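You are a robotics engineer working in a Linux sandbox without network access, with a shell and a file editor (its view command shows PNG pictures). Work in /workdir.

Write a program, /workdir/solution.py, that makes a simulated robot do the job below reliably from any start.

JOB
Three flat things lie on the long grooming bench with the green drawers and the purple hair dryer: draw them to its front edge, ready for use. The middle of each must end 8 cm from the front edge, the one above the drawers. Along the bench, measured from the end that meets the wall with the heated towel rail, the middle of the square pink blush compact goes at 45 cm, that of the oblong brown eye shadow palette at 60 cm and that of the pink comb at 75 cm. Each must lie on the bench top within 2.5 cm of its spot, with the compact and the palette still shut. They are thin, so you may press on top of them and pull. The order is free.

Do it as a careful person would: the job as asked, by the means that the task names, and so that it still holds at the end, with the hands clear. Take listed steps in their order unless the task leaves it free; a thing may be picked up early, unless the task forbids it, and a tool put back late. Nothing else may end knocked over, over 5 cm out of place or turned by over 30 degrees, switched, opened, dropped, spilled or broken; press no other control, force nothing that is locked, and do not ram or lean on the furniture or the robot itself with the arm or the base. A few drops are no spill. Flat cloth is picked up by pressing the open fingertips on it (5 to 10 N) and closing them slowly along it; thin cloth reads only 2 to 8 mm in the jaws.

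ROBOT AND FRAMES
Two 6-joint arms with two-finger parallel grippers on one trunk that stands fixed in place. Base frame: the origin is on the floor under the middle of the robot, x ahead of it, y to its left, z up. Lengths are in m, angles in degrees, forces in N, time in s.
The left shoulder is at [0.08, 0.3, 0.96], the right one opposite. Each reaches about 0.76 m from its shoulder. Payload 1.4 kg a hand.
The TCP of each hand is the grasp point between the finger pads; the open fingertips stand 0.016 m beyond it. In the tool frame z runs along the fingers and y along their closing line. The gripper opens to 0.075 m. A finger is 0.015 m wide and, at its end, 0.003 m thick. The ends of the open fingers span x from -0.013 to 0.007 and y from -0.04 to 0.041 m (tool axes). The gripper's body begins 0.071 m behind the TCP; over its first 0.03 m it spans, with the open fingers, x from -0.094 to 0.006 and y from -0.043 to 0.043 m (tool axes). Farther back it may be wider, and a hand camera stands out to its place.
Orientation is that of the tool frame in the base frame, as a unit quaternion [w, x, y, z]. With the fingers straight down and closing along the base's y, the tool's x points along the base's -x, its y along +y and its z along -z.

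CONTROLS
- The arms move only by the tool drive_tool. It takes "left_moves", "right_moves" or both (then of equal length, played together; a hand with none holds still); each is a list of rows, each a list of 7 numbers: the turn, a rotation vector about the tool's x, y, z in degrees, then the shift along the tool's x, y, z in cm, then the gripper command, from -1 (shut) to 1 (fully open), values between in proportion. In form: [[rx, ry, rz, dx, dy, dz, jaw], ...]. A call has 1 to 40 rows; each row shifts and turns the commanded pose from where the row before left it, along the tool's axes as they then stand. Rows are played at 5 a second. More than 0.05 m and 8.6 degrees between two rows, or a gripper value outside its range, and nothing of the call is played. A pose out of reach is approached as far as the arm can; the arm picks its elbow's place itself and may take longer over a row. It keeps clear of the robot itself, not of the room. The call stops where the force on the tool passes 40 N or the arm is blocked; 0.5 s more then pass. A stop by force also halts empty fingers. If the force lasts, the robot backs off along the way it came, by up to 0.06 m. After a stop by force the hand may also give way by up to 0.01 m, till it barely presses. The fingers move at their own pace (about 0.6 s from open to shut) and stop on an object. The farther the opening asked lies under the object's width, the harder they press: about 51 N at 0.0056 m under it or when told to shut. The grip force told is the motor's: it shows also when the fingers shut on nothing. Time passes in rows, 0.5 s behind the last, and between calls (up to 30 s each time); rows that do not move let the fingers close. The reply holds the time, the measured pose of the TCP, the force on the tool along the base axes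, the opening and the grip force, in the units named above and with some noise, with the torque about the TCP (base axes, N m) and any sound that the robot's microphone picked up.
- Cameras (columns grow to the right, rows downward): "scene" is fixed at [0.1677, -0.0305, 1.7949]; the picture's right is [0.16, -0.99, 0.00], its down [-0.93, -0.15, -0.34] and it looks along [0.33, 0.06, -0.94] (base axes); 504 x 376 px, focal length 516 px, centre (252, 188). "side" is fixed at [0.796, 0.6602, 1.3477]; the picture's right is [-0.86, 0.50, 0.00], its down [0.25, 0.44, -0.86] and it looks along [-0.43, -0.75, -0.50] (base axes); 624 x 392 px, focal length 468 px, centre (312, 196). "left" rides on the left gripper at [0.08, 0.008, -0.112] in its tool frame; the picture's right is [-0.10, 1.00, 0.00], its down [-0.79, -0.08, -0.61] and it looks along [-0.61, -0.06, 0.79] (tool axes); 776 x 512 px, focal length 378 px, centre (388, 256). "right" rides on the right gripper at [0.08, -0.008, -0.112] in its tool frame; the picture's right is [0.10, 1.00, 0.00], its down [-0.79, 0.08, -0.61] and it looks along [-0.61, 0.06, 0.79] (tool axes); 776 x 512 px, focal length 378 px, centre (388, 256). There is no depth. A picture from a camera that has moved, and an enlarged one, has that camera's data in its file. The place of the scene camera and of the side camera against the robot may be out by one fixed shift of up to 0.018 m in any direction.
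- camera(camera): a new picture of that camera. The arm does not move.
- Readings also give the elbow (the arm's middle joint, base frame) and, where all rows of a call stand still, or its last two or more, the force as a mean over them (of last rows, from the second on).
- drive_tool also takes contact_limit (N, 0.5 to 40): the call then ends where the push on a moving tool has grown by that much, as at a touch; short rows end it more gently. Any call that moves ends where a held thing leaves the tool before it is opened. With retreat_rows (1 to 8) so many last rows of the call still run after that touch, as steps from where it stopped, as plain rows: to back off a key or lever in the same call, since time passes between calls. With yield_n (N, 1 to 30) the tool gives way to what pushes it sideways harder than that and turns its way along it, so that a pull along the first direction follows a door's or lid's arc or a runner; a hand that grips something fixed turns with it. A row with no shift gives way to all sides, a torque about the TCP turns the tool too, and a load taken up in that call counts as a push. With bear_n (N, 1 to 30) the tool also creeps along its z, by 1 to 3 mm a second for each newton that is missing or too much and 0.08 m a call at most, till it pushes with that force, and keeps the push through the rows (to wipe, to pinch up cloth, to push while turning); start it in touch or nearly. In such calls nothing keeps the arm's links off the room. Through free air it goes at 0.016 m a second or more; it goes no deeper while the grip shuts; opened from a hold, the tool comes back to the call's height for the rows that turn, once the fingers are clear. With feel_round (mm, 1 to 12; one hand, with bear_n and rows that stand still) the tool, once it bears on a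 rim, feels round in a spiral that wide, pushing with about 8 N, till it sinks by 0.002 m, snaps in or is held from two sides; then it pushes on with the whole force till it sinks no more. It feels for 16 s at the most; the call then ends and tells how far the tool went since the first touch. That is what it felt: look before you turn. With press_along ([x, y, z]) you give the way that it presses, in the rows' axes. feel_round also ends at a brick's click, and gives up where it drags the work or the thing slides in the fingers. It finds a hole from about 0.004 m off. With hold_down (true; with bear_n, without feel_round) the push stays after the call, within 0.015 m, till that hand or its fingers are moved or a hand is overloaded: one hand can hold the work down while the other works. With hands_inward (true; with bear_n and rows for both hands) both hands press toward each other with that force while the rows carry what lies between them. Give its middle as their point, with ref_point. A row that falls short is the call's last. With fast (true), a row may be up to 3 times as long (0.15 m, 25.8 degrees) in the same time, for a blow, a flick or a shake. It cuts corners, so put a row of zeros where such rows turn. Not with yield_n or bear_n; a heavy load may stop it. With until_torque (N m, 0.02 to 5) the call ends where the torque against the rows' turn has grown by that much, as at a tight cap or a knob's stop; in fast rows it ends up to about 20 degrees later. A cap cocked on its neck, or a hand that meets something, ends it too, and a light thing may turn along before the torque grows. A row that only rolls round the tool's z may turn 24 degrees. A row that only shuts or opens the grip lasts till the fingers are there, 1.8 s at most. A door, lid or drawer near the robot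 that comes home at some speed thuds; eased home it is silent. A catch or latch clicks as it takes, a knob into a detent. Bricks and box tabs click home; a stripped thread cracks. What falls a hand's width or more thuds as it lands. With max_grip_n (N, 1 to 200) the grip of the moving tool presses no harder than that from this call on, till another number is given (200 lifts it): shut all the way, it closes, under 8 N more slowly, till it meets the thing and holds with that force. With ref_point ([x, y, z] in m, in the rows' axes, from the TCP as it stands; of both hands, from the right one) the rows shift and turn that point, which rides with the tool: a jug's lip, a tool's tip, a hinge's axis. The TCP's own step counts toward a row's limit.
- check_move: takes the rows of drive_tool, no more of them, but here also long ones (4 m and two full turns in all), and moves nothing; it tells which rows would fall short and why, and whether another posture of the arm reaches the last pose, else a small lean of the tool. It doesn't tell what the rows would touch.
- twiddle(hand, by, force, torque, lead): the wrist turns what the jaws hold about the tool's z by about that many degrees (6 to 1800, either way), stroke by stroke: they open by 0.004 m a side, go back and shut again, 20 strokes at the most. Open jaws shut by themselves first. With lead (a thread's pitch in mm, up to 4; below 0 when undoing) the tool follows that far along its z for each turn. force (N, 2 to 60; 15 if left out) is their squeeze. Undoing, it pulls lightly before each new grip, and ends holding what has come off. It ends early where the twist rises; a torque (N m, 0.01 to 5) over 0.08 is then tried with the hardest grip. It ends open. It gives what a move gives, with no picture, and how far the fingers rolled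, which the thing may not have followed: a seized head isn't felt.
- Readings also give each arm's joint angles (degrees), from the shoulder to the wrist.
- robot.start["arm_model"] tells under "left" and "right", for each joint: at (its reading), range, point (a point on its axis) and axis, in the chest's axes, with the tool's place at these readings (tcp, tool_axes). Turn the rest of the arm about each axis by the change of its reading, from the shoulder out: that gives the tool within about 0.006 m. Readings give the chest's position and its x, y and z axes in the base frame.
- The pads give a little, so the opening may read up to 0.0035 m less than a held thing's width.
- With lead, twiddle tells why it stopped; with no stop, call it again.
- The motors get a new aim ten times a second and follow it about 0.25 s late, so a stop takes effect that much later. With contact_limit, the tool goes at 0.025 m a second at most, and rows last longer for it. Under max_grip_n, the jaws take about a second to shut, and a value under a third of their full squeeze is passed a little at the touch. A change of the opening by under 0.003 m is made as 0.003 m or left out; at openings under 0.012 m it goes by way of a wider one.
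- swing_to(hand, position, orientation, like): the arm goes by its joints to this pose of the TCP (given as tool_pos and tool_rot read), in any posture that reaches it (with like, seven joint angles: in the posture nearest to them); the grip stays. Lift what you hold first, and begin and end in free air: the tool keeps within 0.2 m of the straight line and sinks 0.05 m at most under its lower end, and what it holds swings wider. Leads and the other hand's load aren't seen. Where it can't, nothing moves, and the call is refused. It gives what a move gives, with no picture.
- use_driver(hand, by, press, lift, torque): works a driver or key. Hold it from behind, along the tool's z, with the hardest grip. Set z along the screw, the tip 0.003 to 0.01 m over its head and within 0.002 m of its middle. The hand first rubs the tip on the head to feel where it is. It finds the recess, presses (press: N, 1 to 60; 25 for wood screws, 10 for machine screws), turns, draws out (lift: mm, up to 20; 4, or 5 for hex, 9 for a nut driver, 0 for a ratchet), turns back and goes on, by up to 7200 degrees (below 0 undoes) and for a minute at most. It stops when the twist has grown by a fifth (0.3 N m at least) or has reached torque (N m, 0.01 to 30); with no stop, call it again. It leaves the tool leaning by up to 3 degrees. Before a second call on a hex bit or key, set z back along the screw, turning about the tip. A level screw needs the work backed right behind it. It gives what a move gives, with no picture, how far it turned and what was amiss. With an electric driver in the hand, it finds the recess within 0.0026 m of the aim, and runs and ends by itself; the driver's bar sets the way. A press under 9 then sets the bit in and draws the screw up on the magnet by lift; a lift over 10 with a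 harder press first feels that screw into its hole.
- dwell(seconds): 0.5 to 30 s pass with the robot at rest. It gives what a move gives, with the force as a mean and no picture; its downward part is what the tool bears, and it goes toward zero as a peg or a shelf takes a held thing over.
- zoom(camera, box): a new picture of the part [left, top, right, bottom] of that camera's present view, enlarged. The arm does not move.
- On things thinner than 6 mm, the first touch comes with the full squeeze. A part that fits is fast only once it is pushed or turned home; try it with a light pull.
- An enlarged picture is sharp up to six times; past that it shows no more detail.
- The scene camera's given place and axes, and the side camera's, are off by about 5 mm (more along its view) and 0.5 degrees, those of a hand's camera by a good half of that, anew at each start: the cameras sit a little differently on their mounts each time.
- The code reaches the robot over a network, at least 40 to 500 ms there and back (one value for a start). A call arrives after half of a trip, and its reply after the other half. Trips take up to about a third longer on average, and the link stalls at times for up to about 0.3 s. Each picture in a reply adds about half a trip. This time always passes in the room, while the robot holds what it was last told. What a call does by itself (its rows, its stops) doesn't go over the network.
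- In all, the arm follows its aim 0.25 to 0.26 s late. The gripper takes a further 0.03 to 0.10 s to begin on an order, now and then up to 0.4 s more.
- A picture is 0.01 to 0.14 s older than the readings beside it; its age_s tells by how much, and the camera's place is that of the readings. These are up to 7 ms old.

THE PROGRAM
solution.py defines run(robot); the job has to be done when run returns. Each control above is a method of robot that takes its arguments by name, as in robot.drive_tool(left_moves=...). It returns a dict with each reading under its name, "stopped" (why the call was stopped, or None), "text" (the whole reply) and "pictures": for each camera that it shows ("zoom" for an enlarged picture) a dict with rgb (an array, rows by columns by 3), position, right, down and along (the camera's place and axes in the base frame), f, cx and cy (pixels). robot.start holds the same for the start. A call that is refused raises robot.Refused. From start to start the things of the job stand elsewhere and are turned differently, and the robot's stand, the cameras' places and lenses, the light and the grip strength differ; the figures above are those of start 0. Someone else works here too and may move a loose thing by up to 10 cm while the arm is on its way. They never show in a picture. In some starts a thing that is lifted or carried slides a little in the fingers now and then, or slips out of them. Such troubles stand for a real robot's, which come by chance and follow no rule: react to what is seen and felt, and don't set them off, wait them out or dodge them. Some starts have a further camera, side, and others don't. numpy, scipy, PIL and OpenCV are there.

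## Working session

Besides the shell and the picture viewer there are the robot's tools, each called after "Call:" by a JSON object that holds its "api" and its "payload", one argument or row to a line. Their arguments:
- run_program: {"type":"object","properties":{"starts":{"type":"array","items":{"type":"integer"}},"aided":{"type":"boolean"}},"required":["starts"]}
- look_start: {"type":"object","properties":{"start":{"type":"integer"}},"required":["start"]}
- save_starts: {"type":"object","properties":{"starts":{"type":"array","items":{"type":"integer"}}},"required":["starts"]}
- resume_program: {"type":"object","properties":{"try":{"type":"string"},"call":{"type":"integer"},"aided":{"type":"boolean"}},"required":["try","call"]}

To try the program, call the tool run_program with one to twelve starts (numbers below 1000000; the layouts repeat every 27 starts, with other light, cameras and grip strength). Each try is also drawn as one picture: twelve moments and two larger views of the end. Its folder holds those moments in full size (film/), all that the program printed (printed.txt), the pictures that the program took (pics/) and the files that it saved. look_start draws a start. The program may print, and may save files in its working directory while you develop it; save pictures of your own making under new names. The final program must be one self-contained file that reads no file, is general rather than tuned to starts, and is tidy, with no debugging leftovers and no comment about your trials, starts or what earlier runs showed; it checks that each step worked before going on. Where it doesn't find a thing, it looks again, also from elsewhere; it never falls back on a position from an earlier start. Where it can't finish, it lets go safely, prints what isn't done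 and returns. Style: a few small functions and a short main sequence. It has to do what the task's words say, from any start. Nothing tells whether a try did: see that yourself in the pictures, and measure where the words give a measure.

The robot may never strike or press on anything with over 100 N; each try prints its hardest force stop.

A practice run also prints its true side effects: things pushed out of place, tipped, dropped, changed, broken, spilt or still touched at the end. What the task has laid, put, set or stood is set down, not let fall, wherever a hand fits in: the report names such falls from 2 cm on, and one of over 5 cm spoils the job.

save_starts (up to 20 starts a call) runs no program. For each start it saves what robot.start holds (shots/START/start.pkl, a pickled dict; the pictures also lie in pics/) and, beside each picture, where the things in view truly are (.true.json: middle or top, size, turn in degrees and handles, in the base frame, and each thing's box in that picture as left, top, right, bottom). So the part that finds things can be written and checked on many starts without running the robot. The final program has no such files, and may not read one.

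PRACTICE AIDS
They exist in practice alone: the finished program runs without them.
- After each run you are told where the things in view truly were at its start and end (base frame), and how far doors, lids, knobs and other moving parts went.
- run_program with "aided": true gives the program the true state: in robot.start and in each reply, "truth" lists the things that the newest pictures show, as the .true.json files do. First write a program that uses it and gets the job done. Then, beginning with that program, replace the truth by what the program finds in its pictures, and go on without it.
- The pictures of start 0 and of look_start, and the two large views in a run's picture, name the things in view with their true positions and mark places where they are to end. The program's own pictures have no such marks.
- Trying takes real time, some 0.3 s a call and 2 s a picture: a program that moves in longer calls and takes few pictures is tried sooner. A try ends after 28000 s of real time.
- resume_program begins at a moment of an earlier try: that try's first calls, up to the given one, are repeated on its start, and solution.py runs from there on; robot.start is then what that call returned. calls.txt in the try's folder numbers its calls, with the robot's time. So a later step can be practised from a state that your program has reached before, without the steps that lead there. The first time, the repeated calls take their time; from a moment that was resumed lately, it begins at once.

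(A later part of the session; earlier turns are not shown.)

View /workdir/view/a.png

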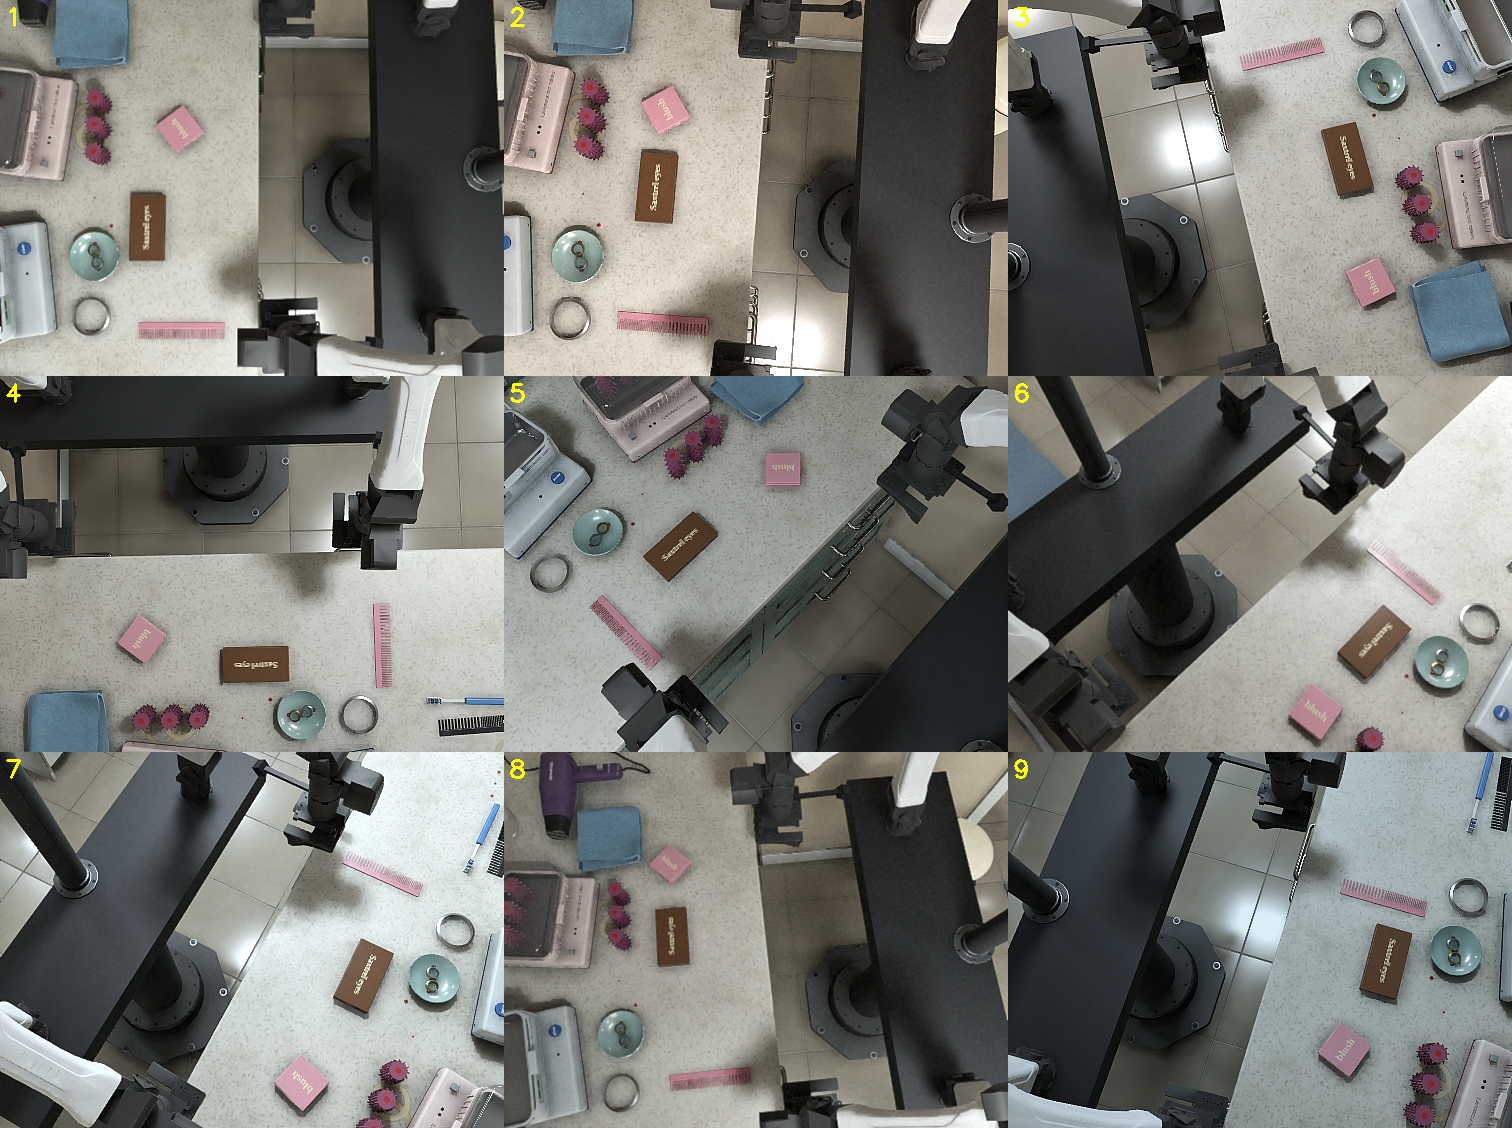

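View /workdir/view/b.png

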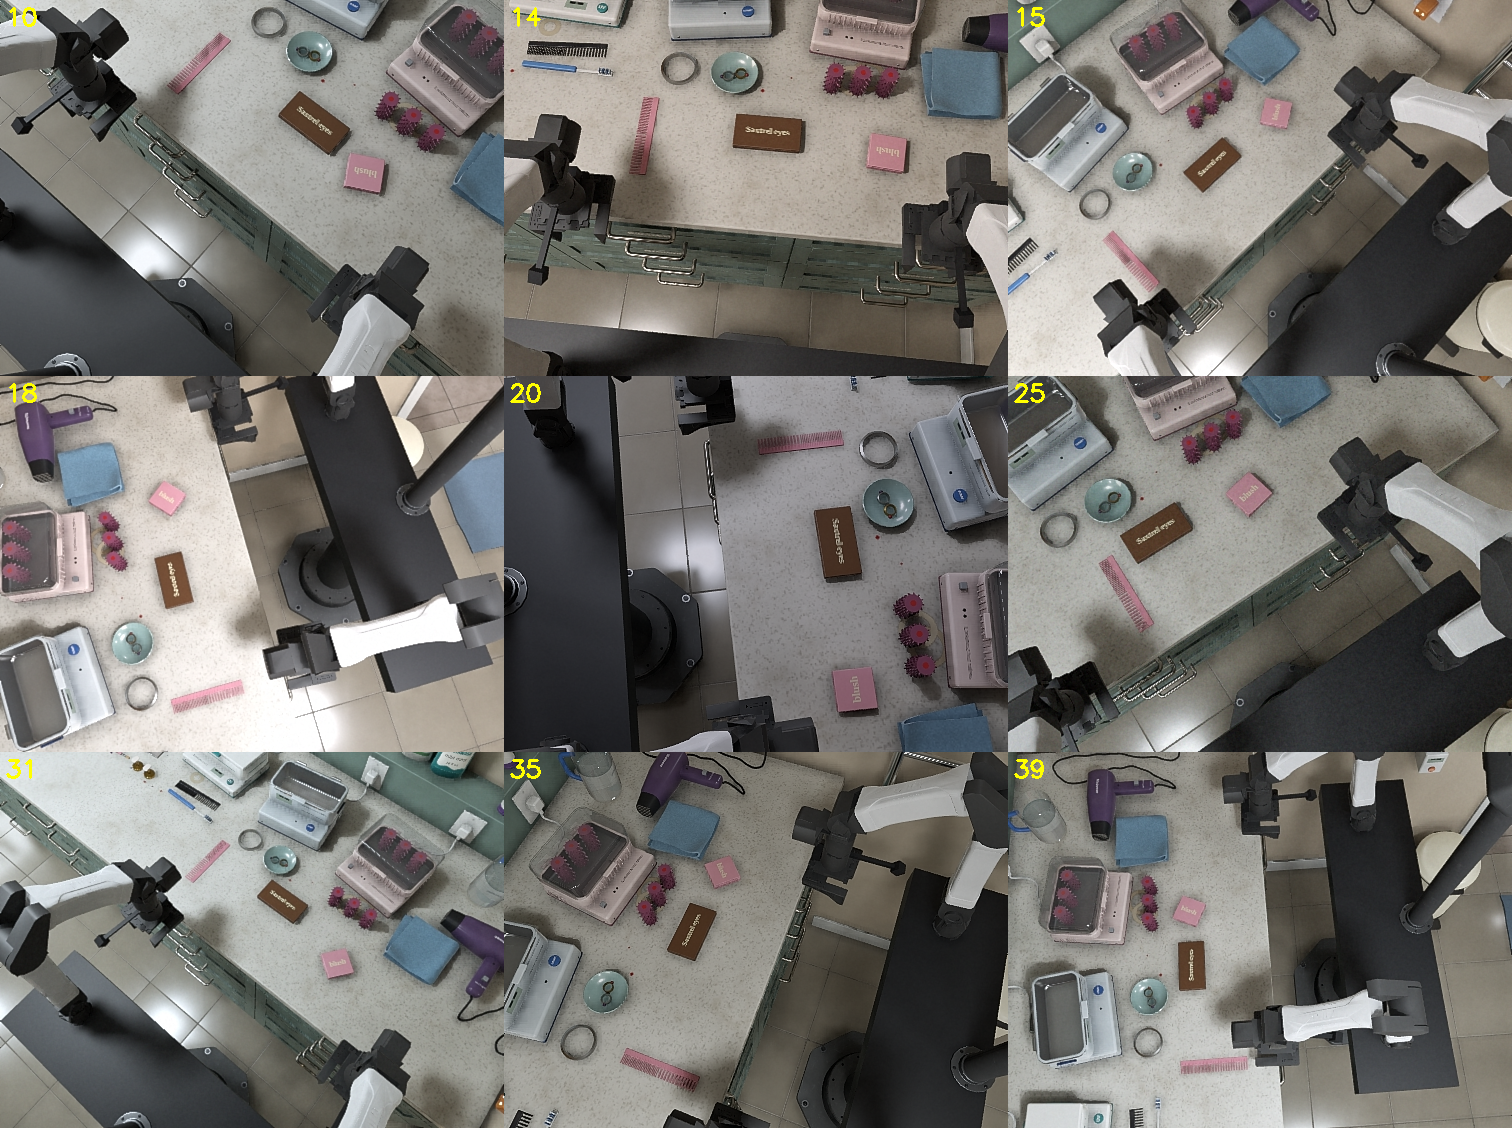

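View /workdir/view/c.png

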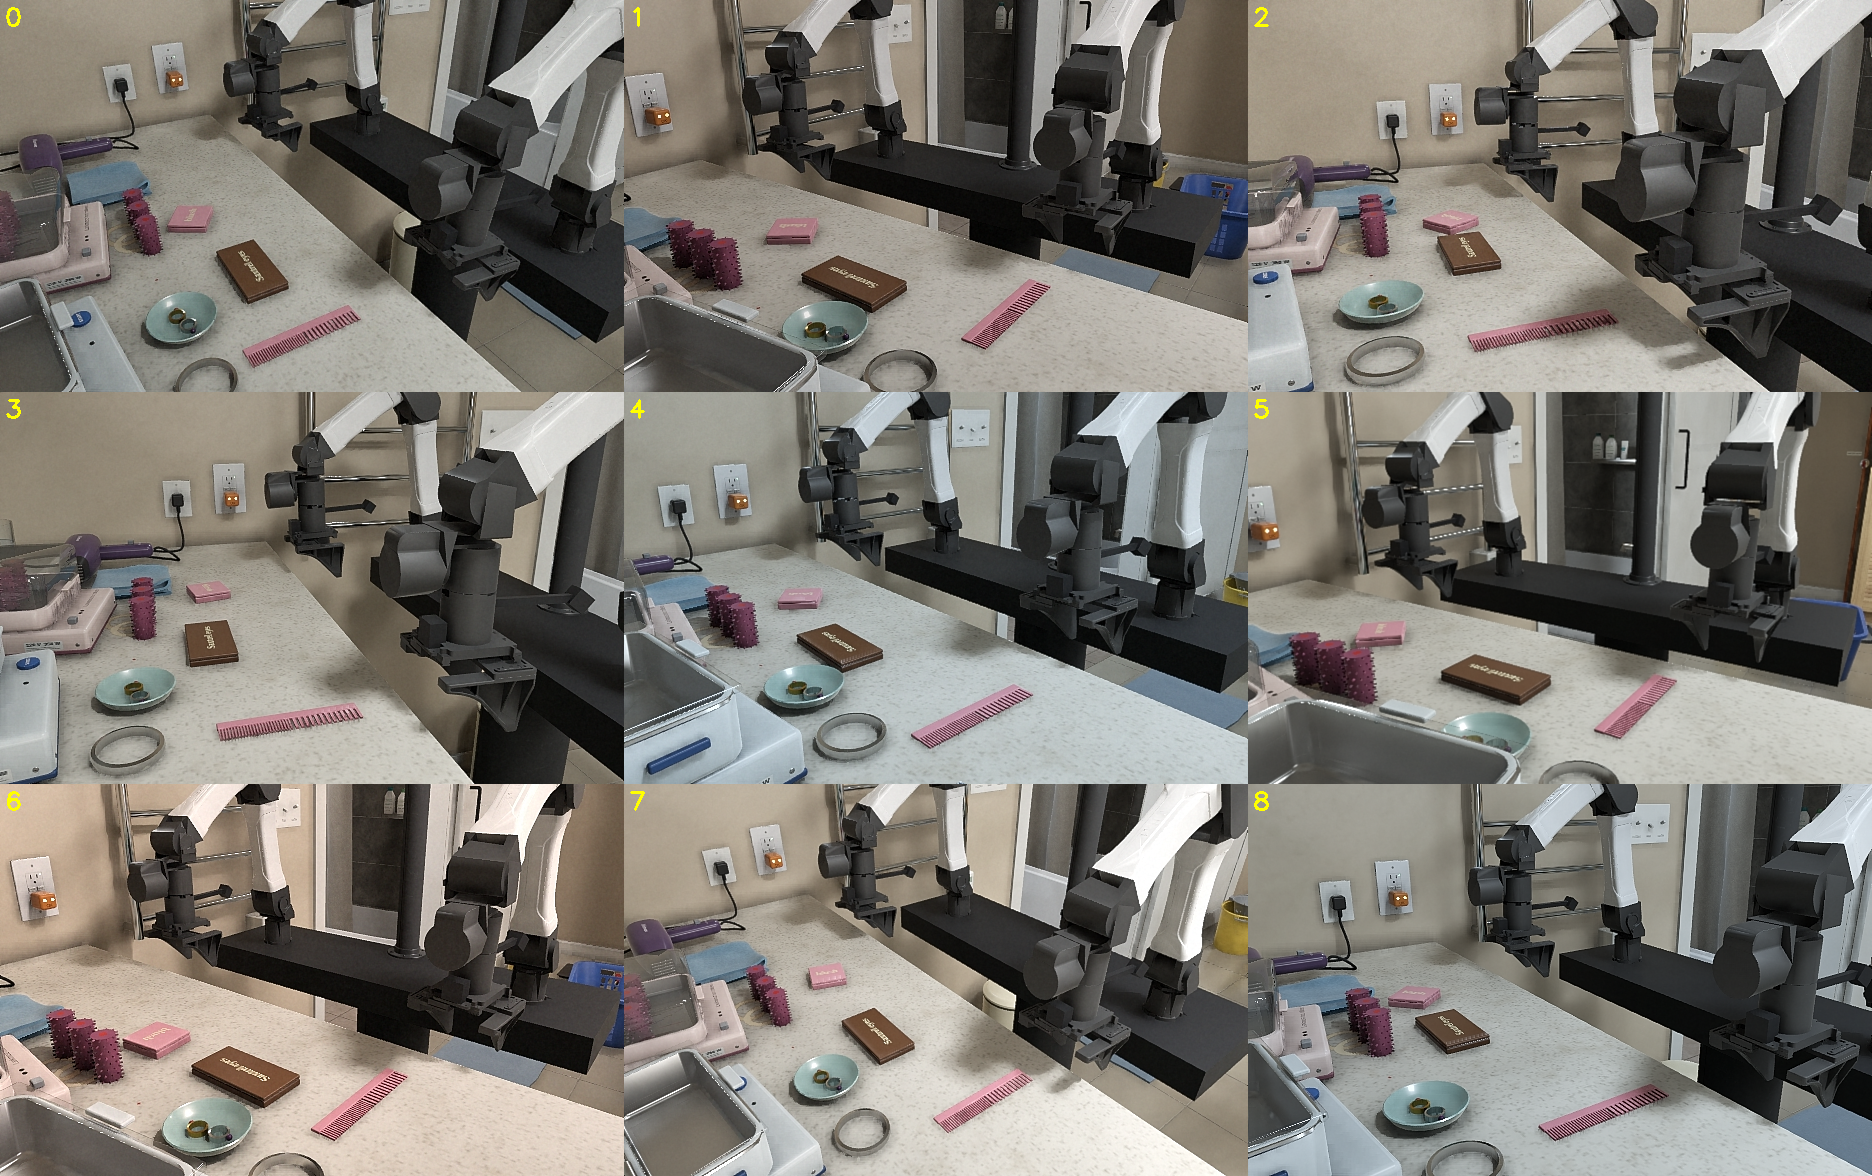

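```bash
cd /workdir; cat > kin.py <<'E'
import pickle,numpy as np
from scipy.spatial.transform import Rotation as Rot
from scipy.optimize import least_squares
d=pickle.load(open('/workdir/shots/0/start.pkl','rb'))
AM=d['arm_model']; CH=np.array(d['chest position'])
def fk(side,q):
    m=AM[side]; R=np.eye(3); t=np.zeros(3)
    for qi,at,p,a in zip(q,m['at'],m['point'],m['axis']):
        r=Rot.from_rotvec(np.radians(qi-at)*np.array(a)).as_matrix(); p=np.array(p)
        t=t+R@(p-r@p); R=R@r
    return CH+t+R@m['tcp'], R@np.array(m['tool_axes']).T
def ik(side,p,Rt):
    m=AM[side]; idx=[0,1,3,4,5,6]; rg=np.array(m['range'])[idx]
    def full(x):
        q=np.zeros(7); q[idx]=x; return q
    def f(x):
        P,R=fk(side,full(x)); return np.r_[P-p,0.2*Rot.from_matrix(Rt.T@R).as_rotvec()]
    r=least_squares(f,np.array(m['at'])[idx],bounds=(rg[:,0],rg[:,1]))
    return r.x.round(0),round(float(np.linalg.norm(r.fun)),4)
DOWN=np.diag([-1.,1,-1])
def tool(az,lean,roll=0):
    return Rot.from_euler('ZY',[az,-lean],degrees=True).as_matrix()@DOWN@Rot.from_euler('z',roll,degrees=True).as_matrix()
if __name__=='__main__':
    for lean,roll in [(0,0),(20,0),(30,0),(35,0),(40,0),(45,0),(20,90),(30,90),(40,90),(30,110)]:
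        R=tool(0,lean,roll); out=[]
        for r in [0.3,0.35,0.4,0.45,0.5,0.55,0.58,0.6,0.62,0.65,0.68]:
            q,e=ik('left',np.array([0.06+r,0.3,0.897])-R[:,2]*0.016,R); out.append(f'{r}:{q[2]:.0f}' if e<1e-3 else f'{r}:X')
        print(lean,roll,' '.join(out))
    for lean in [0,10,20,30,40]:
      for x in [0.25,0.35,0.45]:
        R=tool(0,lean); zs=[z for z in np.arange(0.95,1.5,0.03) if ik('left',np.array([x,0.3,z]),R)[1]<1e-3]
        print(lean,x,zs and (round(min(zs),2),round(max(zs),2)))
E
python3 kin.py
cat > camerr.py <<'E'
import pickle,json,glob,numpy as np,os,cv2
def proj(c,P):
    d=np.array(P)-c['position']; z=d@c['along']; return np.array([c['cx']+c['f']*(d@c['right'])/z,c['cy']+c['f']*(d@c['down'])/z])
def ground(c,uv,z):
    r=c['along']+c['right']*(uv[0]-c['cx'])/c['f']+c['down']*(uv[1]-c['cy'])/c['f']; return c['position']+r*(z-c['position'][2])/r[2]
for s in range(0,40,2):
    d=pickle.load(open(f'shots/{s}/start.pkl','rb'))
    out=[]
    for cam in ['scene','side']:
      c=d['pictures'][cam]
      for t in json.load(open(f'shots/{s}/pics/000_{cam}.true.json'))['things']:
        if t['name'] in('pink comb','brown eye shadow palette lid','blush compact lid') and 'box' in t:
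            b=t['box']; g=ground(c,[(b[0]+b[2])/2,(b[1]+b[3])/2],t['centre'][2]); out.append(cam[:2]+t['name'][1]+str(((g-t['centre'])[:2]*1000).round().astype(int)))
    print(s,*out)
E
python3 camerr.py
```

```text
0 0 0.3:100 0.35:84 0.4:65 0.45:X 0.5:X 0.55:X 0.58:X 0.6:X 0.62:X 0.65:X 0.68:X
20 0 0.3:122 0.35:110 0.4:97 0.45:81 0.5:60 0.55:X 0.58:X 0.6:X 0.62:X 0.65:X 0.68:X
30 0 0.3:133 0.35:123 0.4:111 0.45:97 0.5:81 0.55:59 0.58:39 0.6:X 0.62:X 0.65:X 0.68:X
35 0 0.3:138 0.35:128 0.4:117 0.45:105 0.5:90 0.55:71 0.58:56 0.6:43 0.62:X 0.65:X 0.68:X
40 0 0.3:143 0.35:134 0.4:124 0.45:111 0.5:97 0.55:81 0.58:69 0.6:59 0.62:46 0.65:X 0.68:X
45 0 0.3:149 0.35:140 0.4:130 0.45:118 0.5:105 0.55:89 0.58:78 0.6:70 0.62:60 0.65:40 0.68:X
20 90 0.3:132 0.35:122 0.4:110 0.45:96 0.5:80 0.55:58 0.58:36 0.6:X 0.62:X 0.65:X 0.68:X
30 90 0.3:142 0.35:133 0.4:123 0.45:110 0.5:96 0.55:79 0.58:67 0.6:56 0.62:43 0.65:X 0.68:X
40 90 0.3:153 0.35:144 0.4:134 0.45:123 0.5:110 0.55:95 0.58:85 0.6:78 0.62:69 0.65:53 0.68:23
30 110 0.3:146 0.35:137 0.4:127 0.45:115 0.5:101 0.55:85 0.58:74 0.6:65 0.62:54 0.65:26 0.68:X
0 0.25 (np.float64(0.95), np.float64(1.01))
0 0.35 (np.float64(0.95), np.float64(1.01))
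0 0.45 (np.float64(0.95), np.float64(0.95))
10 0.25 (np.float64(0.95), np.float64(1.04))
10 0.35 (np.float64(0.95), np.float64(1.07))
10 0.45 (np.float64(0.95), np.float64(1.01))
20 0.25 (np.float64(0.95), np.float64(1.1))
20 0.35 (np.float64(0.95), np.float64(1.1))
20 0.45 (np.float64(0.95), np.float64(1.07))
30 0.25 (np.float64(0.95), np.float64(1.13))
30 0.35 (np.float64(0.95), np.float64(1.16))
30 0.45 (np.float64(0.95), np.float64(1.13))
40 0.25 (np.float64(0.95), np.float64(1.16))
40 0.35 (np.float64(0.95), np.float64(1.19))
40 0.45 (np.float64(0.95), np.float64(1.19))
0 sci[ 9 -2] scr[13 -1] scl[13 -4] sii[14  9] sir[10 13] sil[13  7]
2 sci[  5 -10] scl[  4 -11] scr[  5 -10] sii[ 12 -15] sil[  9 -19] sir[  7 -15]
4 sci[-6  5] scl[-5  7] scr[-6  7] sii[-4  1] sil[-12 -10] sir[-10   1]
6 sci[  9 -11] scr[  8 -11] scl[  8 -12] sii[ 10 -12] sir[ 5 -9] sil[  4 -15]
8 sci[-13   0] scl[-13  -4] scr[-12   0] sii[-7  6] sil[-14  -6] sir[-14   4]
10 sci[2 6] scl[1 3] scr[2 3] sii[-19  33] sil[-22  18] sir[-24  23]
12 sci[ 8 -6] scr[ 8 -7] scl[ 9 -8] sii[  5 -13] sir[ -2 -12] sil[ -5 -21]
14 sci[ 1 -9] scl[ 5 -9] scr[ 3 -7] sii[14  0] sil[9 3] sir[9 4]
16 sci[20 -8] scl[-15 -11] scr[-13 -10] sii[ -7 -14] sil[-11 -19] sir[-11 -13]
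18 sci[  8 -12] scl[  6 -21] scr[  8 -16] sii[ -5 -22] sil[-12 -38] sir[-11 -25]
20 sci[-19   8] scl[-16   3] scr[-17   5] sii[-3  0] sil[-8 -4] sir[-8  3]
22 sci[ 1 16] scl[ 1 14] scr[ 1 14] sii[-18  -7] sil[-24 -27] sir[-22 -12]
24 sci[-5  0] scl[-2 -4] scr[-4 -2] sii[  1 -13] sil[ -5 -13] sir[-3 -8]
26 sci[5 9] scl[7 8] scr[ 6 11] sii[10 10] sil[6 1] sir[ 6 13]
28 sci[10 -1] scl[ 8 -3] scr[9 0] sii[4 2] sil[ 2 -2] sir[1 3]
30 sci[-7  2] scl[-1  6] scr[-5  5] sii[2 3] sil[-2  1] sir[-3  6]
32 sci[3 2] scl[ 4 -1] scr[4 1] sii[-10 -21] sil[-10 -27] sir[-12 -18]
34 sci[6 0] scl[ 9 -1] scr[8 0] sii[14 -5] sil[ 8 -6] sir[ 9 -1]
36 sci[ 5 14] scl[ 6 13] scr[ 7 14] sii[17  9] sil[10 10] sir[11 13]
38 sci[-12   1] scl[-12  -3] scr[-12  -4] sii[-16 -11] sil[-19 -12] sir[-21  -8]
```

```bash
cd /workdir; cat > base.py <<'E'
import numpy as np, cv2, pickle
from scipy.spatial.transform import Rotation as Rot
np.set_printoptions(precision=4,suppress=True,linewidth=170)
DOWN=np.diag([-1.,1,-1])
def tool(az,lean,roll=0):
    return Rot.from_euler('ZY',[az,-lean],degrees=True).as_matrix()@DOWN@Rot.from_euler('z',roll,degrees=True).as_matrix()
def pose(r,side):
    w,x,y,z=r[side+'_tool_rot']
    return np.array(r[side+'_tool_pos']),Rot.from_quat([x,y,z,w]).as_matrix()
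def rows_between(p0,R0,p1,R1,jaw,step=0.03,turn=7.0,n=None):
    rv=Rot.from_matrix(R0.T@R1).as_rotvec(degrees=True)
    n=n or max(1,int(np.ceil(max(np.linalg.norm(p1-p0)/step,np.linalg.norm(rv)/turn))))
    rows=[];R=R0
    for i in range(n):
        rows.append([*map(float,rv/n),*map(float,R.T@(p1-p0)/n*100),float(jaw)])
        R=R@Rot.from_rotvec(rv/n,degrees=True).as_matrix()
    return rows
def show(tag,r,side,p=None,R=None):
    P,Q=pose(r,side)
    s=f"{tag} t={r['t']:.1f} pos={P} F={r[side+'_force']} q={r[side+'_joint angles']} w={r[side+'_width']} stop={r['stopped']}"
    if p is not None: s+=f" err={((P-p)*1000).round(1)} rot={Rot.from_matrix(Q@R.T).as_rotvec(degrees=True).round(1)}"
    print(s)
E
cat base.py > solution.py; cat >> solution.py <<'E'
def run(robot):
    cmd={s:pose(robot.start,s) for s in('left','right')}
    log=[]
    def go(s,p,R,jaw=-1,**k):
        p=np.array(p,float)
        r=robot.drive_tool(**{s+'_moves':rows_between(*cmd[s],p,R,jaw)},**k); cmd[s]=(p,R)
        show(s,r,s,p,R); return r
    def snap(c):
        r=robot.camera(camera=c); log.append((c,r)); return r
    for s in cmd:
        r=go(s,cmd[s][0]+[0,0,0.1],cmd[s][1],1)
    print(r['text']); print(r['pictures'].keys())
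    for i in range(3): go('left',*cmd['left'],1)
    for i in range(4): go('left',cmd['left'][0]+[0,0,0.003],cmd['left'][1],1)
    go('left',[0.30,0.3,1.1],tool(0,22)); snap('left')
    go('right',[0.30,-0.3,1.1],tool(0,22)); snap('right')
    r=snap('scene'); print(r['text'])
    for b in [[0,0,252,188],[252,0,504,188],[0,188,252,376],[252,188,504,376]]:
        r=robot.zoom(camera='scene',box=b); log.append(('zoom',r))
    print(r['text'],{k:(v.shape if k=='rgb' else v) for k,v in r['pictures']['zoom'].items()})
    go('right',[0.36,-0.35,1.1],tool(-15,22)); snap('right')
    go('right',[0.40,-0.15,1.1],tool(15,22)); snap('right')
    go('right',[0.48,-0.36,1.14],tool(-8,35,80)); snap('right')
    go('right',[0.30,-0.3,1.1],tool(0,22))
    go('left',[0.40,0.15,1.1],tool(-15,22)); snap('left')
    go('left',[0.50,0.2,1.14],tool(-8,35,80)); snap('left')
    pickle.dump(log,open('log.pkl','wb'))
E
```

```text
(no output)
```

Call:
{"api": "run_program", "payload": {
  "starts": [0],
  "aided": true
}}

```text
start 0: the program ran to its end; ended at 29 s after 29 calls; force stops 0; side effects: none; picture: runs/003_start0/film.png
truly, at the start (base frame, m): blush compact middle [0.618, -0.067, 0.885], turned -121.0 degrees; brown eye shadow palette middle [0.583, 0.116, 0.884], turned -90.0 degrees; pink comb middle [0.575, 0.267, 0.882], turned -180.0 degrees; clips drawer middle [0.595, -0.281, 0.752], slid to 0.0 (shut 0.0, open 0.39); combs drawer middle [0.595, 0.328, 0.752], slid to 0.0 (shut 0.0, open 0.39); brown eye shadow palette lid middle [0.583, 0.116, 0.892], turned to -0.0 degrees (shut 0.0, open 125.0); outlet tester middle [0.49, -0.561, 0.999], turned -180.0 degrees; blush compact lid middle [0.618, -0.067, 0.894], turned to -0.0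 degrees (shut 0.0, open 125.0); silver bangle middle [0.71, 0.28, 0.885], turned 180.0 degrees; rollers drawer middle [0.594, -0.281, 0.589], slid to 0.0 (shut 0.0, open 0.39); silver ring with a purple stone middle [0.701, 0.184, 0.887], turned -170.0 degrees; jewelry drawer middle [0.594, 0.328, 0.589], slid to 0.0 (shut 0.0, open 0.39); blue washcloth middle [0.726, -0.266, 0.892], its own corners [[0.796, -0.201, 0.883], [0.787, -0.195, 0.888], [0.781, -0.189, 0.894], [0.794, -0.211, 0.899]], 28% lying open; ring dish middle [0.705, 0.17, 0.89], turned -180.0 degrees; hair dryer plug middle [0.62, -0.571, 0.992], turned -180.0 degrees; gold ring with a red stone middle [0.709, 0.156, 0.887], turned -10.0 degrees
truly, at the end (base frame, m): blush compact middle [0.618, -0.067, 0.885], turned -121.0 degrees; brown eye shadow palette middle [0.583, 0.116, 0.884], turned -90.0 degrees; pink comb middle [0.575, 0.267, 0.882], turned -180.0 degrees; brown eye shadow palette lid middle [0.583, 0.116, 0.892], turned to -0.0 degrees (shut 0.0, open 125.0); silver ring with a purple stone middle [0.701, 0.184, 0.887], turned -170.0 degrees; ring dish middle [0.705, 0.17, 0.89], turned -180.0 degrees; outlet tester middle [0.49, -0.561, 0.999], turned -180.0 degrees; gold ring with a red stone middle [0.709, 0.156, 0.887], turned -10.0 degrees; silver bangle middle [0.71, 0.28, 0.885], turned 180.0 degrees; bench outlet test button middle [0.499, -0.583, 1.021], slid to -0.0 (shut 0.0, open 0.003); hot roller middle [0.7, -0.02, 0.91], turned -180.0 degrees; blush compact lid middle [0.618, -0.067, 0.894], turned to -0.0 degrees (shut 0.0, open 125.0); ultrasonic cleaner start button middle [0.818, 0.154, 0.935], slid to -0.0 (shut 0.0, open 0.003); hot roller middle [0.7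, -0.07, 0.91], turned -180.0 degrees; hot roller set switch middle [0.793, 0.0, 0.925], slid to 0.0 (shut 0.0, open 0.014); ultrasonic cleaner lid middle [0.889, 0.22, 0.994], turned to -0.0 degrees (shut 0.0, open 100.0)
truly, parts that move: clips drawer slides from 0 (shut) to 390 (open) mm: 0 at the start, 0 to 0 on the way, 0 at the end; combs drawer slides from 0 (shut) to 390 (open) mm: 0 at the start, 0 to 0 on the way, 0 at the end; brown eye shadow palette lid turns from 0 (shut) to 125 (open) degrees: -0 at the start, -0 to -0 on the way, -0 at the end; blush compact lid turns from 0 (shut) to 125 (open) degrees: -0 at the start, -0 to -0 on the way, -0 at the end; rollers drawer slides from 0 (shut) to 390 (open) mm: 0 at the start, 0 to 0 on the way, 0 at the end; jewelry drawer slides from 0 (shut) to 390 (open) mm: 0 at the start, 0 to 0 on the way, 0 at the end; hair dryer switch slides from 0 (shut) to 22 (open) mm: 0 at the start, 0 to 0 on the way, 0 at the end; bench outlet test button slides from 0 (shut) to 3 (open) mm: -0 at the start, -0 to -0 on the way, -0 at the end
.3, 4.0, 0.0, 100.1, 77.4, 89.8, -0.2] w=0.075 stop=None err=[-2.  -0.4 -3.5] rot=[ 0.   0.8 -0. ]
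left t=5.3 pos=[0.3005 0.2983 0.9827] F=[-0.2, -0.1, -2.5] q=[0.3, 4.0, 0.0, 100.1, 77.4, 89.8, -0.2] w=0.075 stop=None err=[-1.9 -0.4 -3.5] rot=[ 0.   0.8 -0. ]
left t=6.2 pos=[0.3005 0.2981 0.9851] F=[0.4, 0.5, -2.3] q=[0.3, 4.0, 0.0, 99.5, 77.9, 89.8, -0.2] w=0.075 stop=None err=[-1.9 -0.6 -4.1] rot=[ 0.   0.8 -0. ]
left t=7.0 pos=[0.3009 0.2985 0.9891] F=[-0.8, 0.6, -2.0] q=[0.3, 4.0, 0.0, 98.6, 78.7, 89.8, -0.2] w=0.075 stop=None err=[-1.5 -0.2 -3.1] rot=[ 0.   0.7 -0. ]
left t=7.9 pos=[0.3007 0.2984 0.9917] F=[0.0, 0.2, -1.5] q=[0.3, 4.0, 0.0, 98.0, 79.3, 89.8, -0.2] w=0.075 stop=None err=[-1.7 -0.3 -3.5] rot=[ 0.   0.7 -0. ]
left t=8.7 pos=[0.301  0.2984 0.9954] F=[0.7, 0.9, -1.0] q=[0.3, 4.0, 0.0, 97.1, 80.1, 89.8, -0.2] w=0.075 stop=None err=[-1.4 -0.3 -2.8] rot=[ 0.   0.5 -0. ]
left t=10.2 pos=[0.3015 0.2996 1.0963] F=[-1.2, 0.2, -4.1] q=[0.0, -10.9, 0.0, 87.1, 82.1, 89.9, 0.1] w=0.0 stop=None err=[ 1.5 -0.4 -3.7] rot=[-0.1  0.4  0.1]
right t=11.9 pos=[ 0.3019 -0.3     1.0973] F=[2.2, 1.0, 0.8] q=[-0.1, -10.4, 0.0, 86.4, 82.6, 89.9, 0.2] w=0.0 stop=None err=[ 1.9  0.  -2.7] rot=[ 0.   0.6 -0.2]
taken
2.00 times; it has an f, cx and cy of its own {'position': array([ 0.1677, -0.0305,  1.7949]), 'right': array([ 0.1628, -0.9867,  0.    ]), 'down': array([-0.9285, -0.1532, -0.3384]), 'along': array([ 0.3339,  0.0551, -0.941 ]), 'f': 1033.1, 'cx': 0.0, 'cy': 0.0, 'age_s': 0.036, 'rgb': (376, 504, 3)}
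right t=14.3 pos=[ 0.3594 -0.3477  1.1001] F=[-2.0, 1.4, -2.3] q=[-8.7, 2.2, 0.0, 74.3, 81.7, 92.1, 5.5] w=0.0 stop=None err=[-0.6  2.3  0.1] rot=[0.1 0.  0.4]
right t=16.6 pos=[ 0.3994 -0.1495  1.1008] F=[-4.8, -2.7, -3.9] q=[24.4, 18.3, 0.0, 54.6, 84.6, 93.4, 9.0] w=0.0 stop=None err=[-0.6  0.5  0.8] rot=[ 0.5 -0.5 -0.3]
right t=20.4 pos=[ 0.4764 -0.3588  1.1396] F=[-5.8, 2.1, -5.9] q=[-15.5, 11.5, 0.0, 63.1, 70.8, 85.6, 73.2] w=0.0 stop=None err=[-3.6  1.2 -0.4] rot=[-0.3  0.2  0.5]
right t=23.9 pos=[ 0.3035 -0.3     1.1008] F=[1.8, -0.3, 2.7] q=[-0.3, -10.6, 0.0, 85.8, 82.5, 89.6, 0.3] w=0.0 stop=None err=[3.5 0.  0.8] rot=[ 0.4 -0.1 -0.4]
left t=25.9 pos=[0.399  0.1511 1.1003] F=[-6.1, 4.3, -6.6] q=[24.1, 18.7, 0.0, 54.2, 85.2, 93.2, 8.7] w=0.0 stop=None err=[-1.   1.1  0.3] rot=[-0.3 -0.1  0.2]
left t=28.9 pos=[0.5011 0.1989 1.1361] F=[0.3, -0.9, -0.2] q=[20.8, 21.9, 0.0, 49.6, 74.9, 97.4, -69.2] w=0.0 stop=None err=[ 1.1 -1.1 -3.9] rot=[0.2 0.6 0.2]
```

```bash
cd /workdir; ls runs/003_start0 runs/003_start0/pics runs/003_start0/film; head -45 runs/003_start0/printed.txt | cut -c1-220; cat > m2.py <<'E'
import pickle,sys,numpy as np,cv2
log=pickle.load(open(sys.argv[1],'rb'))
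ims=[cv2.resize(r['pictures'][c]['rgb'][:,:,::-1],None,fx=.75,fy=.75,interpolation=cv2.INTER_AREA) for c,r in log if c in('left','right')]
n=3
while len(ims)%n: ims.append(ims[0]*0)
cv2.imwrite('view/a.png',np.vstack([np.hstack(ims[i:i+n]) for i in range(0,len(ims),n)]))
E
python3 m2.py runs/003_start0/log.pkl
```

```text
runs/003_start0:
calls.txt
film
film.png
log.pkl
pics
printed.txt
solution.py

runs/003_start0/film:
00_0s.png
01_5s.png
02_5s.png
03_12s.png
04_12s.png
05_12s.png
06_12s.png
07_20s.png
08_20s.png
09_26s.png
10_26s.png
11_29s.png

runs/003_start0/pics:
000_left.json
000_left.png
000_right.json
000_right.png
000_scene.json
000_scene.png
000_side.json
000_side.png
012_left.json
012_left.png
015_right.json
015_right.png
016_scene.json
016_scene.png
017_zoom.json
017_zoom.png
018_zoom.json
018_zoom.png
019_zoom.json
019_zoom.png
020_zoom.json
020_zoom.png
022_right.json
022_right.png
024_right.json
024_right.png
027_right.json
027_right.png
031_left.json
031_left.png
033_left.json
033_left.png
left t=1.4 pos=[0.3002 0.2982 0.9825] F=[-1.6, -0.8, -3.7] q=[0.3, 4.1, 0.0, 100.1, 77.4, 89.8, -0.2] w=0.075 stop=None err=[-2.2 -0.5 -3.7] rot=[ 0.   0.9 -0. ]
right t=2.9 pos=[ 0.3068 -0.2995  0.9797] F=[-0.9, 0.2, -2.6] q=[0.3, 4.5, 0.0, 100.0, 75.9, 90.4, 0.6] w=0.075 stop=None err=[-0.3  0.1 -4.4] rot=[ 0.   0.9 -0. ]
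t: 2.9
left_tool_pos: [0.3004, 0.2983, 0.9826]
left_tool_rot: [-0.013, 0.004, 1.0, -0.002]
left_force: [-0.6, 0.9, -2.0]
left_moment: [-0.03, -0.05, -0.03]
left_width: 0.075
left_gripper_force: 0.1
left_joint angles: [0.3, 4.1, 0.0, 100.1, 77.4, 89.8, -0.2]
left_elbow: [0.0989, 0.2998, 1.223]
right_tool_pos: [0.3068, -0.2995, 0.9797]
right_tool_rot: [-0.004, 0.003, 1.0, -0.004]
right_force: [-0.9, 0.2, -2.6]
right_moment: [0.0, -0.06, -0.04]
right_width: 0.075
right_gripper_force: 0.0
right_joint angles: [0.3, 4.5, 0.0, 100.0, 75.9, 90.4, 0.6]
right_elbow: [0.1009, -0.2999, 1.2229]
right joints allow a turn about the tool's z of: [120.0, -120.0]
chest position: [-0.0001, 0.0, 0.9599]
chest axes: [[1.0, 0.0, 0.0], [0.0, 1.0, 0.0], [0.0, 0.0, 1.0]]
dict_keys([])
left t=3.7 pos=[0.3004 0.2983 0.9826] F=[-1.7, 0.0, -2.5] q=[0.3, 4.0, 0.0, 100.1, 77.4, 89.8, -0.2] w=0.075 stop=None err=[-2.  -0.4 -3.6] rot=[ 0.   0.8 -0. ]
left t=4.5 pos=[0.3004 0.2983 0.9827] F=[0.5, 1.0, -2.2] q=[0.3, 4.0, 0.0, 100.1, 77.4, 89.8, -0.2] w=0.075 stop=None err=[-2.  -0.4 -3.5] rot=[ 0.   0.8 -0. ]
left t=5.3 pos=[0.3005 0.2983 0.9827] F=[-0.2, -0.1, -2.5] q=[0.3, 4.0, 0.0, 100.1, 77.4, 89.8, -0.2] w=0.075 stop=None err=[-1.9 -0.4 -3.5] rot=[ 0.   0.8 -0. ]
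left t=6.2 pos=[0.3005 0.2981 0.9851] F=[0.4, 0.5, -2.3] q=[0.3, 4.0, 0.0, 99.5, 77.9, 89.8, -0.2] w=0.075 stop=None err=[-1.9 -0.6 -4.1] rot=[ 0.   0.8 -0. ]
left t=7.0 pos=[0.3009 0.2985 0.9891] F=[-0.8, 0.6, -2.0] q=[0.3, 4.0, 0.0, 98.6, 78.7, 89.8, -0.2] w=0.075 stop=None err=[-1.5 -0.2 -3.1] rot=[ 0.   0.7 -0. ]
left t=7.9 pos=[0.3007 0.2984 0.9917] F=[0.0, 0.2, -1.5] q=[0.3, 4.0, 0.0, 98.0, 79.3, 89.8, -0.2] w=0.075 stop=None err=[-1.7 -0.3 -3.5] rot=[ 0.   0.7 -0. ]
left t=8.7 pos=[0.301  0.2984 0.9954] F=[0.7, 0.9, -1.0] q=[0.3, 4.0, 0.0, 97.1, 80.1, 89.8, -0.2] w=0.075 stop=None err=[-1.4 -0.3 -2.8] rot=[ 0.   0.5 -0. ]
left t=10.2 pos=[0.3015 0.2996 1.0963] F=[-1.2, 0.2, -4.1] q=[0.0, -10.9, 0.0, 87.1, 82.1, 89.9, 0.1] w=0.0 stop=None err=[ 1.5 -0.4 -3.7] rot=[-0.1  0.4  0.1]
right t=11.9 pos=[ 0.3019 -0.3     1.0973] F=[2.2, 1.0, 0.8] q=[-0.1, -10.4, 0.0, 86.4, 82.6, 89.9, 0.2] w=0.0 stop=None err=[ 1.9  0.  -2.7] rot=[ 0.   0.6 -0.2]
taken
2.00 times; it has an f, cx and cy of its own {'position': array([ 0.1677, -0.0305,  1.7949]), 'right': array([ 0.1628, -0.9867,  0.    ]), 'down': array([-0.9285, -0.1532, -0.3384]), 'along': array([ 0.3339,  0.0551, -0
right t=14.3 pos=[ 0.3594 -0.3477  1.1001] F=[-2.0, 1.4, -2.3] q=[-8.7, 2.2, 0.0, 74.3, 81.7, 92.1, 5.5] w=0.0 stop=None err=[-0.6  2.3  0.1] rot=[0.1 0.  0.4]
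right t=16.6 pos=[ 0.3994 -0.1495  1.1008] F=[-4.8, -2.7, -3.9] q=[24.4, 18.3, 0.0, 54.6, 84.6, 93.4, 9.0] w=0.0 stop=None err=[-0.6  0.5  0.8] rot=[ 0.5 -0.5 -0.3]
right t=20.4 pos=[ 0.4764 -0.3588  1.1396] F=[-5.8, 2.1, -5.9] q=[-15.5, 11.5, 0.0, 63.1, 70.8, 85.6, 73.2] w=0.0 stop=None err=[-3.6  1.2 -0.4] rot=[-0.3  0.2  0.5]
right t=23.9 pos=[ 0.3035 -0.3     1.1008] F=[1.8, -0.3, 2.7] q=[-0.3, -10.6, 0.0, 85.8, 82.5, 89.6, 0.3] w=0.0 stop=None err=[3.5 0.  0.8] rot=[ 0.4 -0.1 -0.4]
left t=25.9 pos=[0.399  0.1511 1.1003] F=[-6.1, 4.3, -6.6] q=[24.1, 18.7, 0.0, 54.2, 85.2, 93.2, 8.7] w=0.0 stop=None err=[-1.   1.1  0.3] rot=[-0.3 -0.1  0.2]
left t=28.9 pos=[0.5011 0.1989 1.1361] F=[0.3, -0.9, -0.2] q=[20.8, 21.9, 0.0, 49.6, 74.9, 97.4, -69.2] w=0.0 stop=None err=[ 1.1 -1.1 -3.9] rot=[0.2 0.6 0.2]
```

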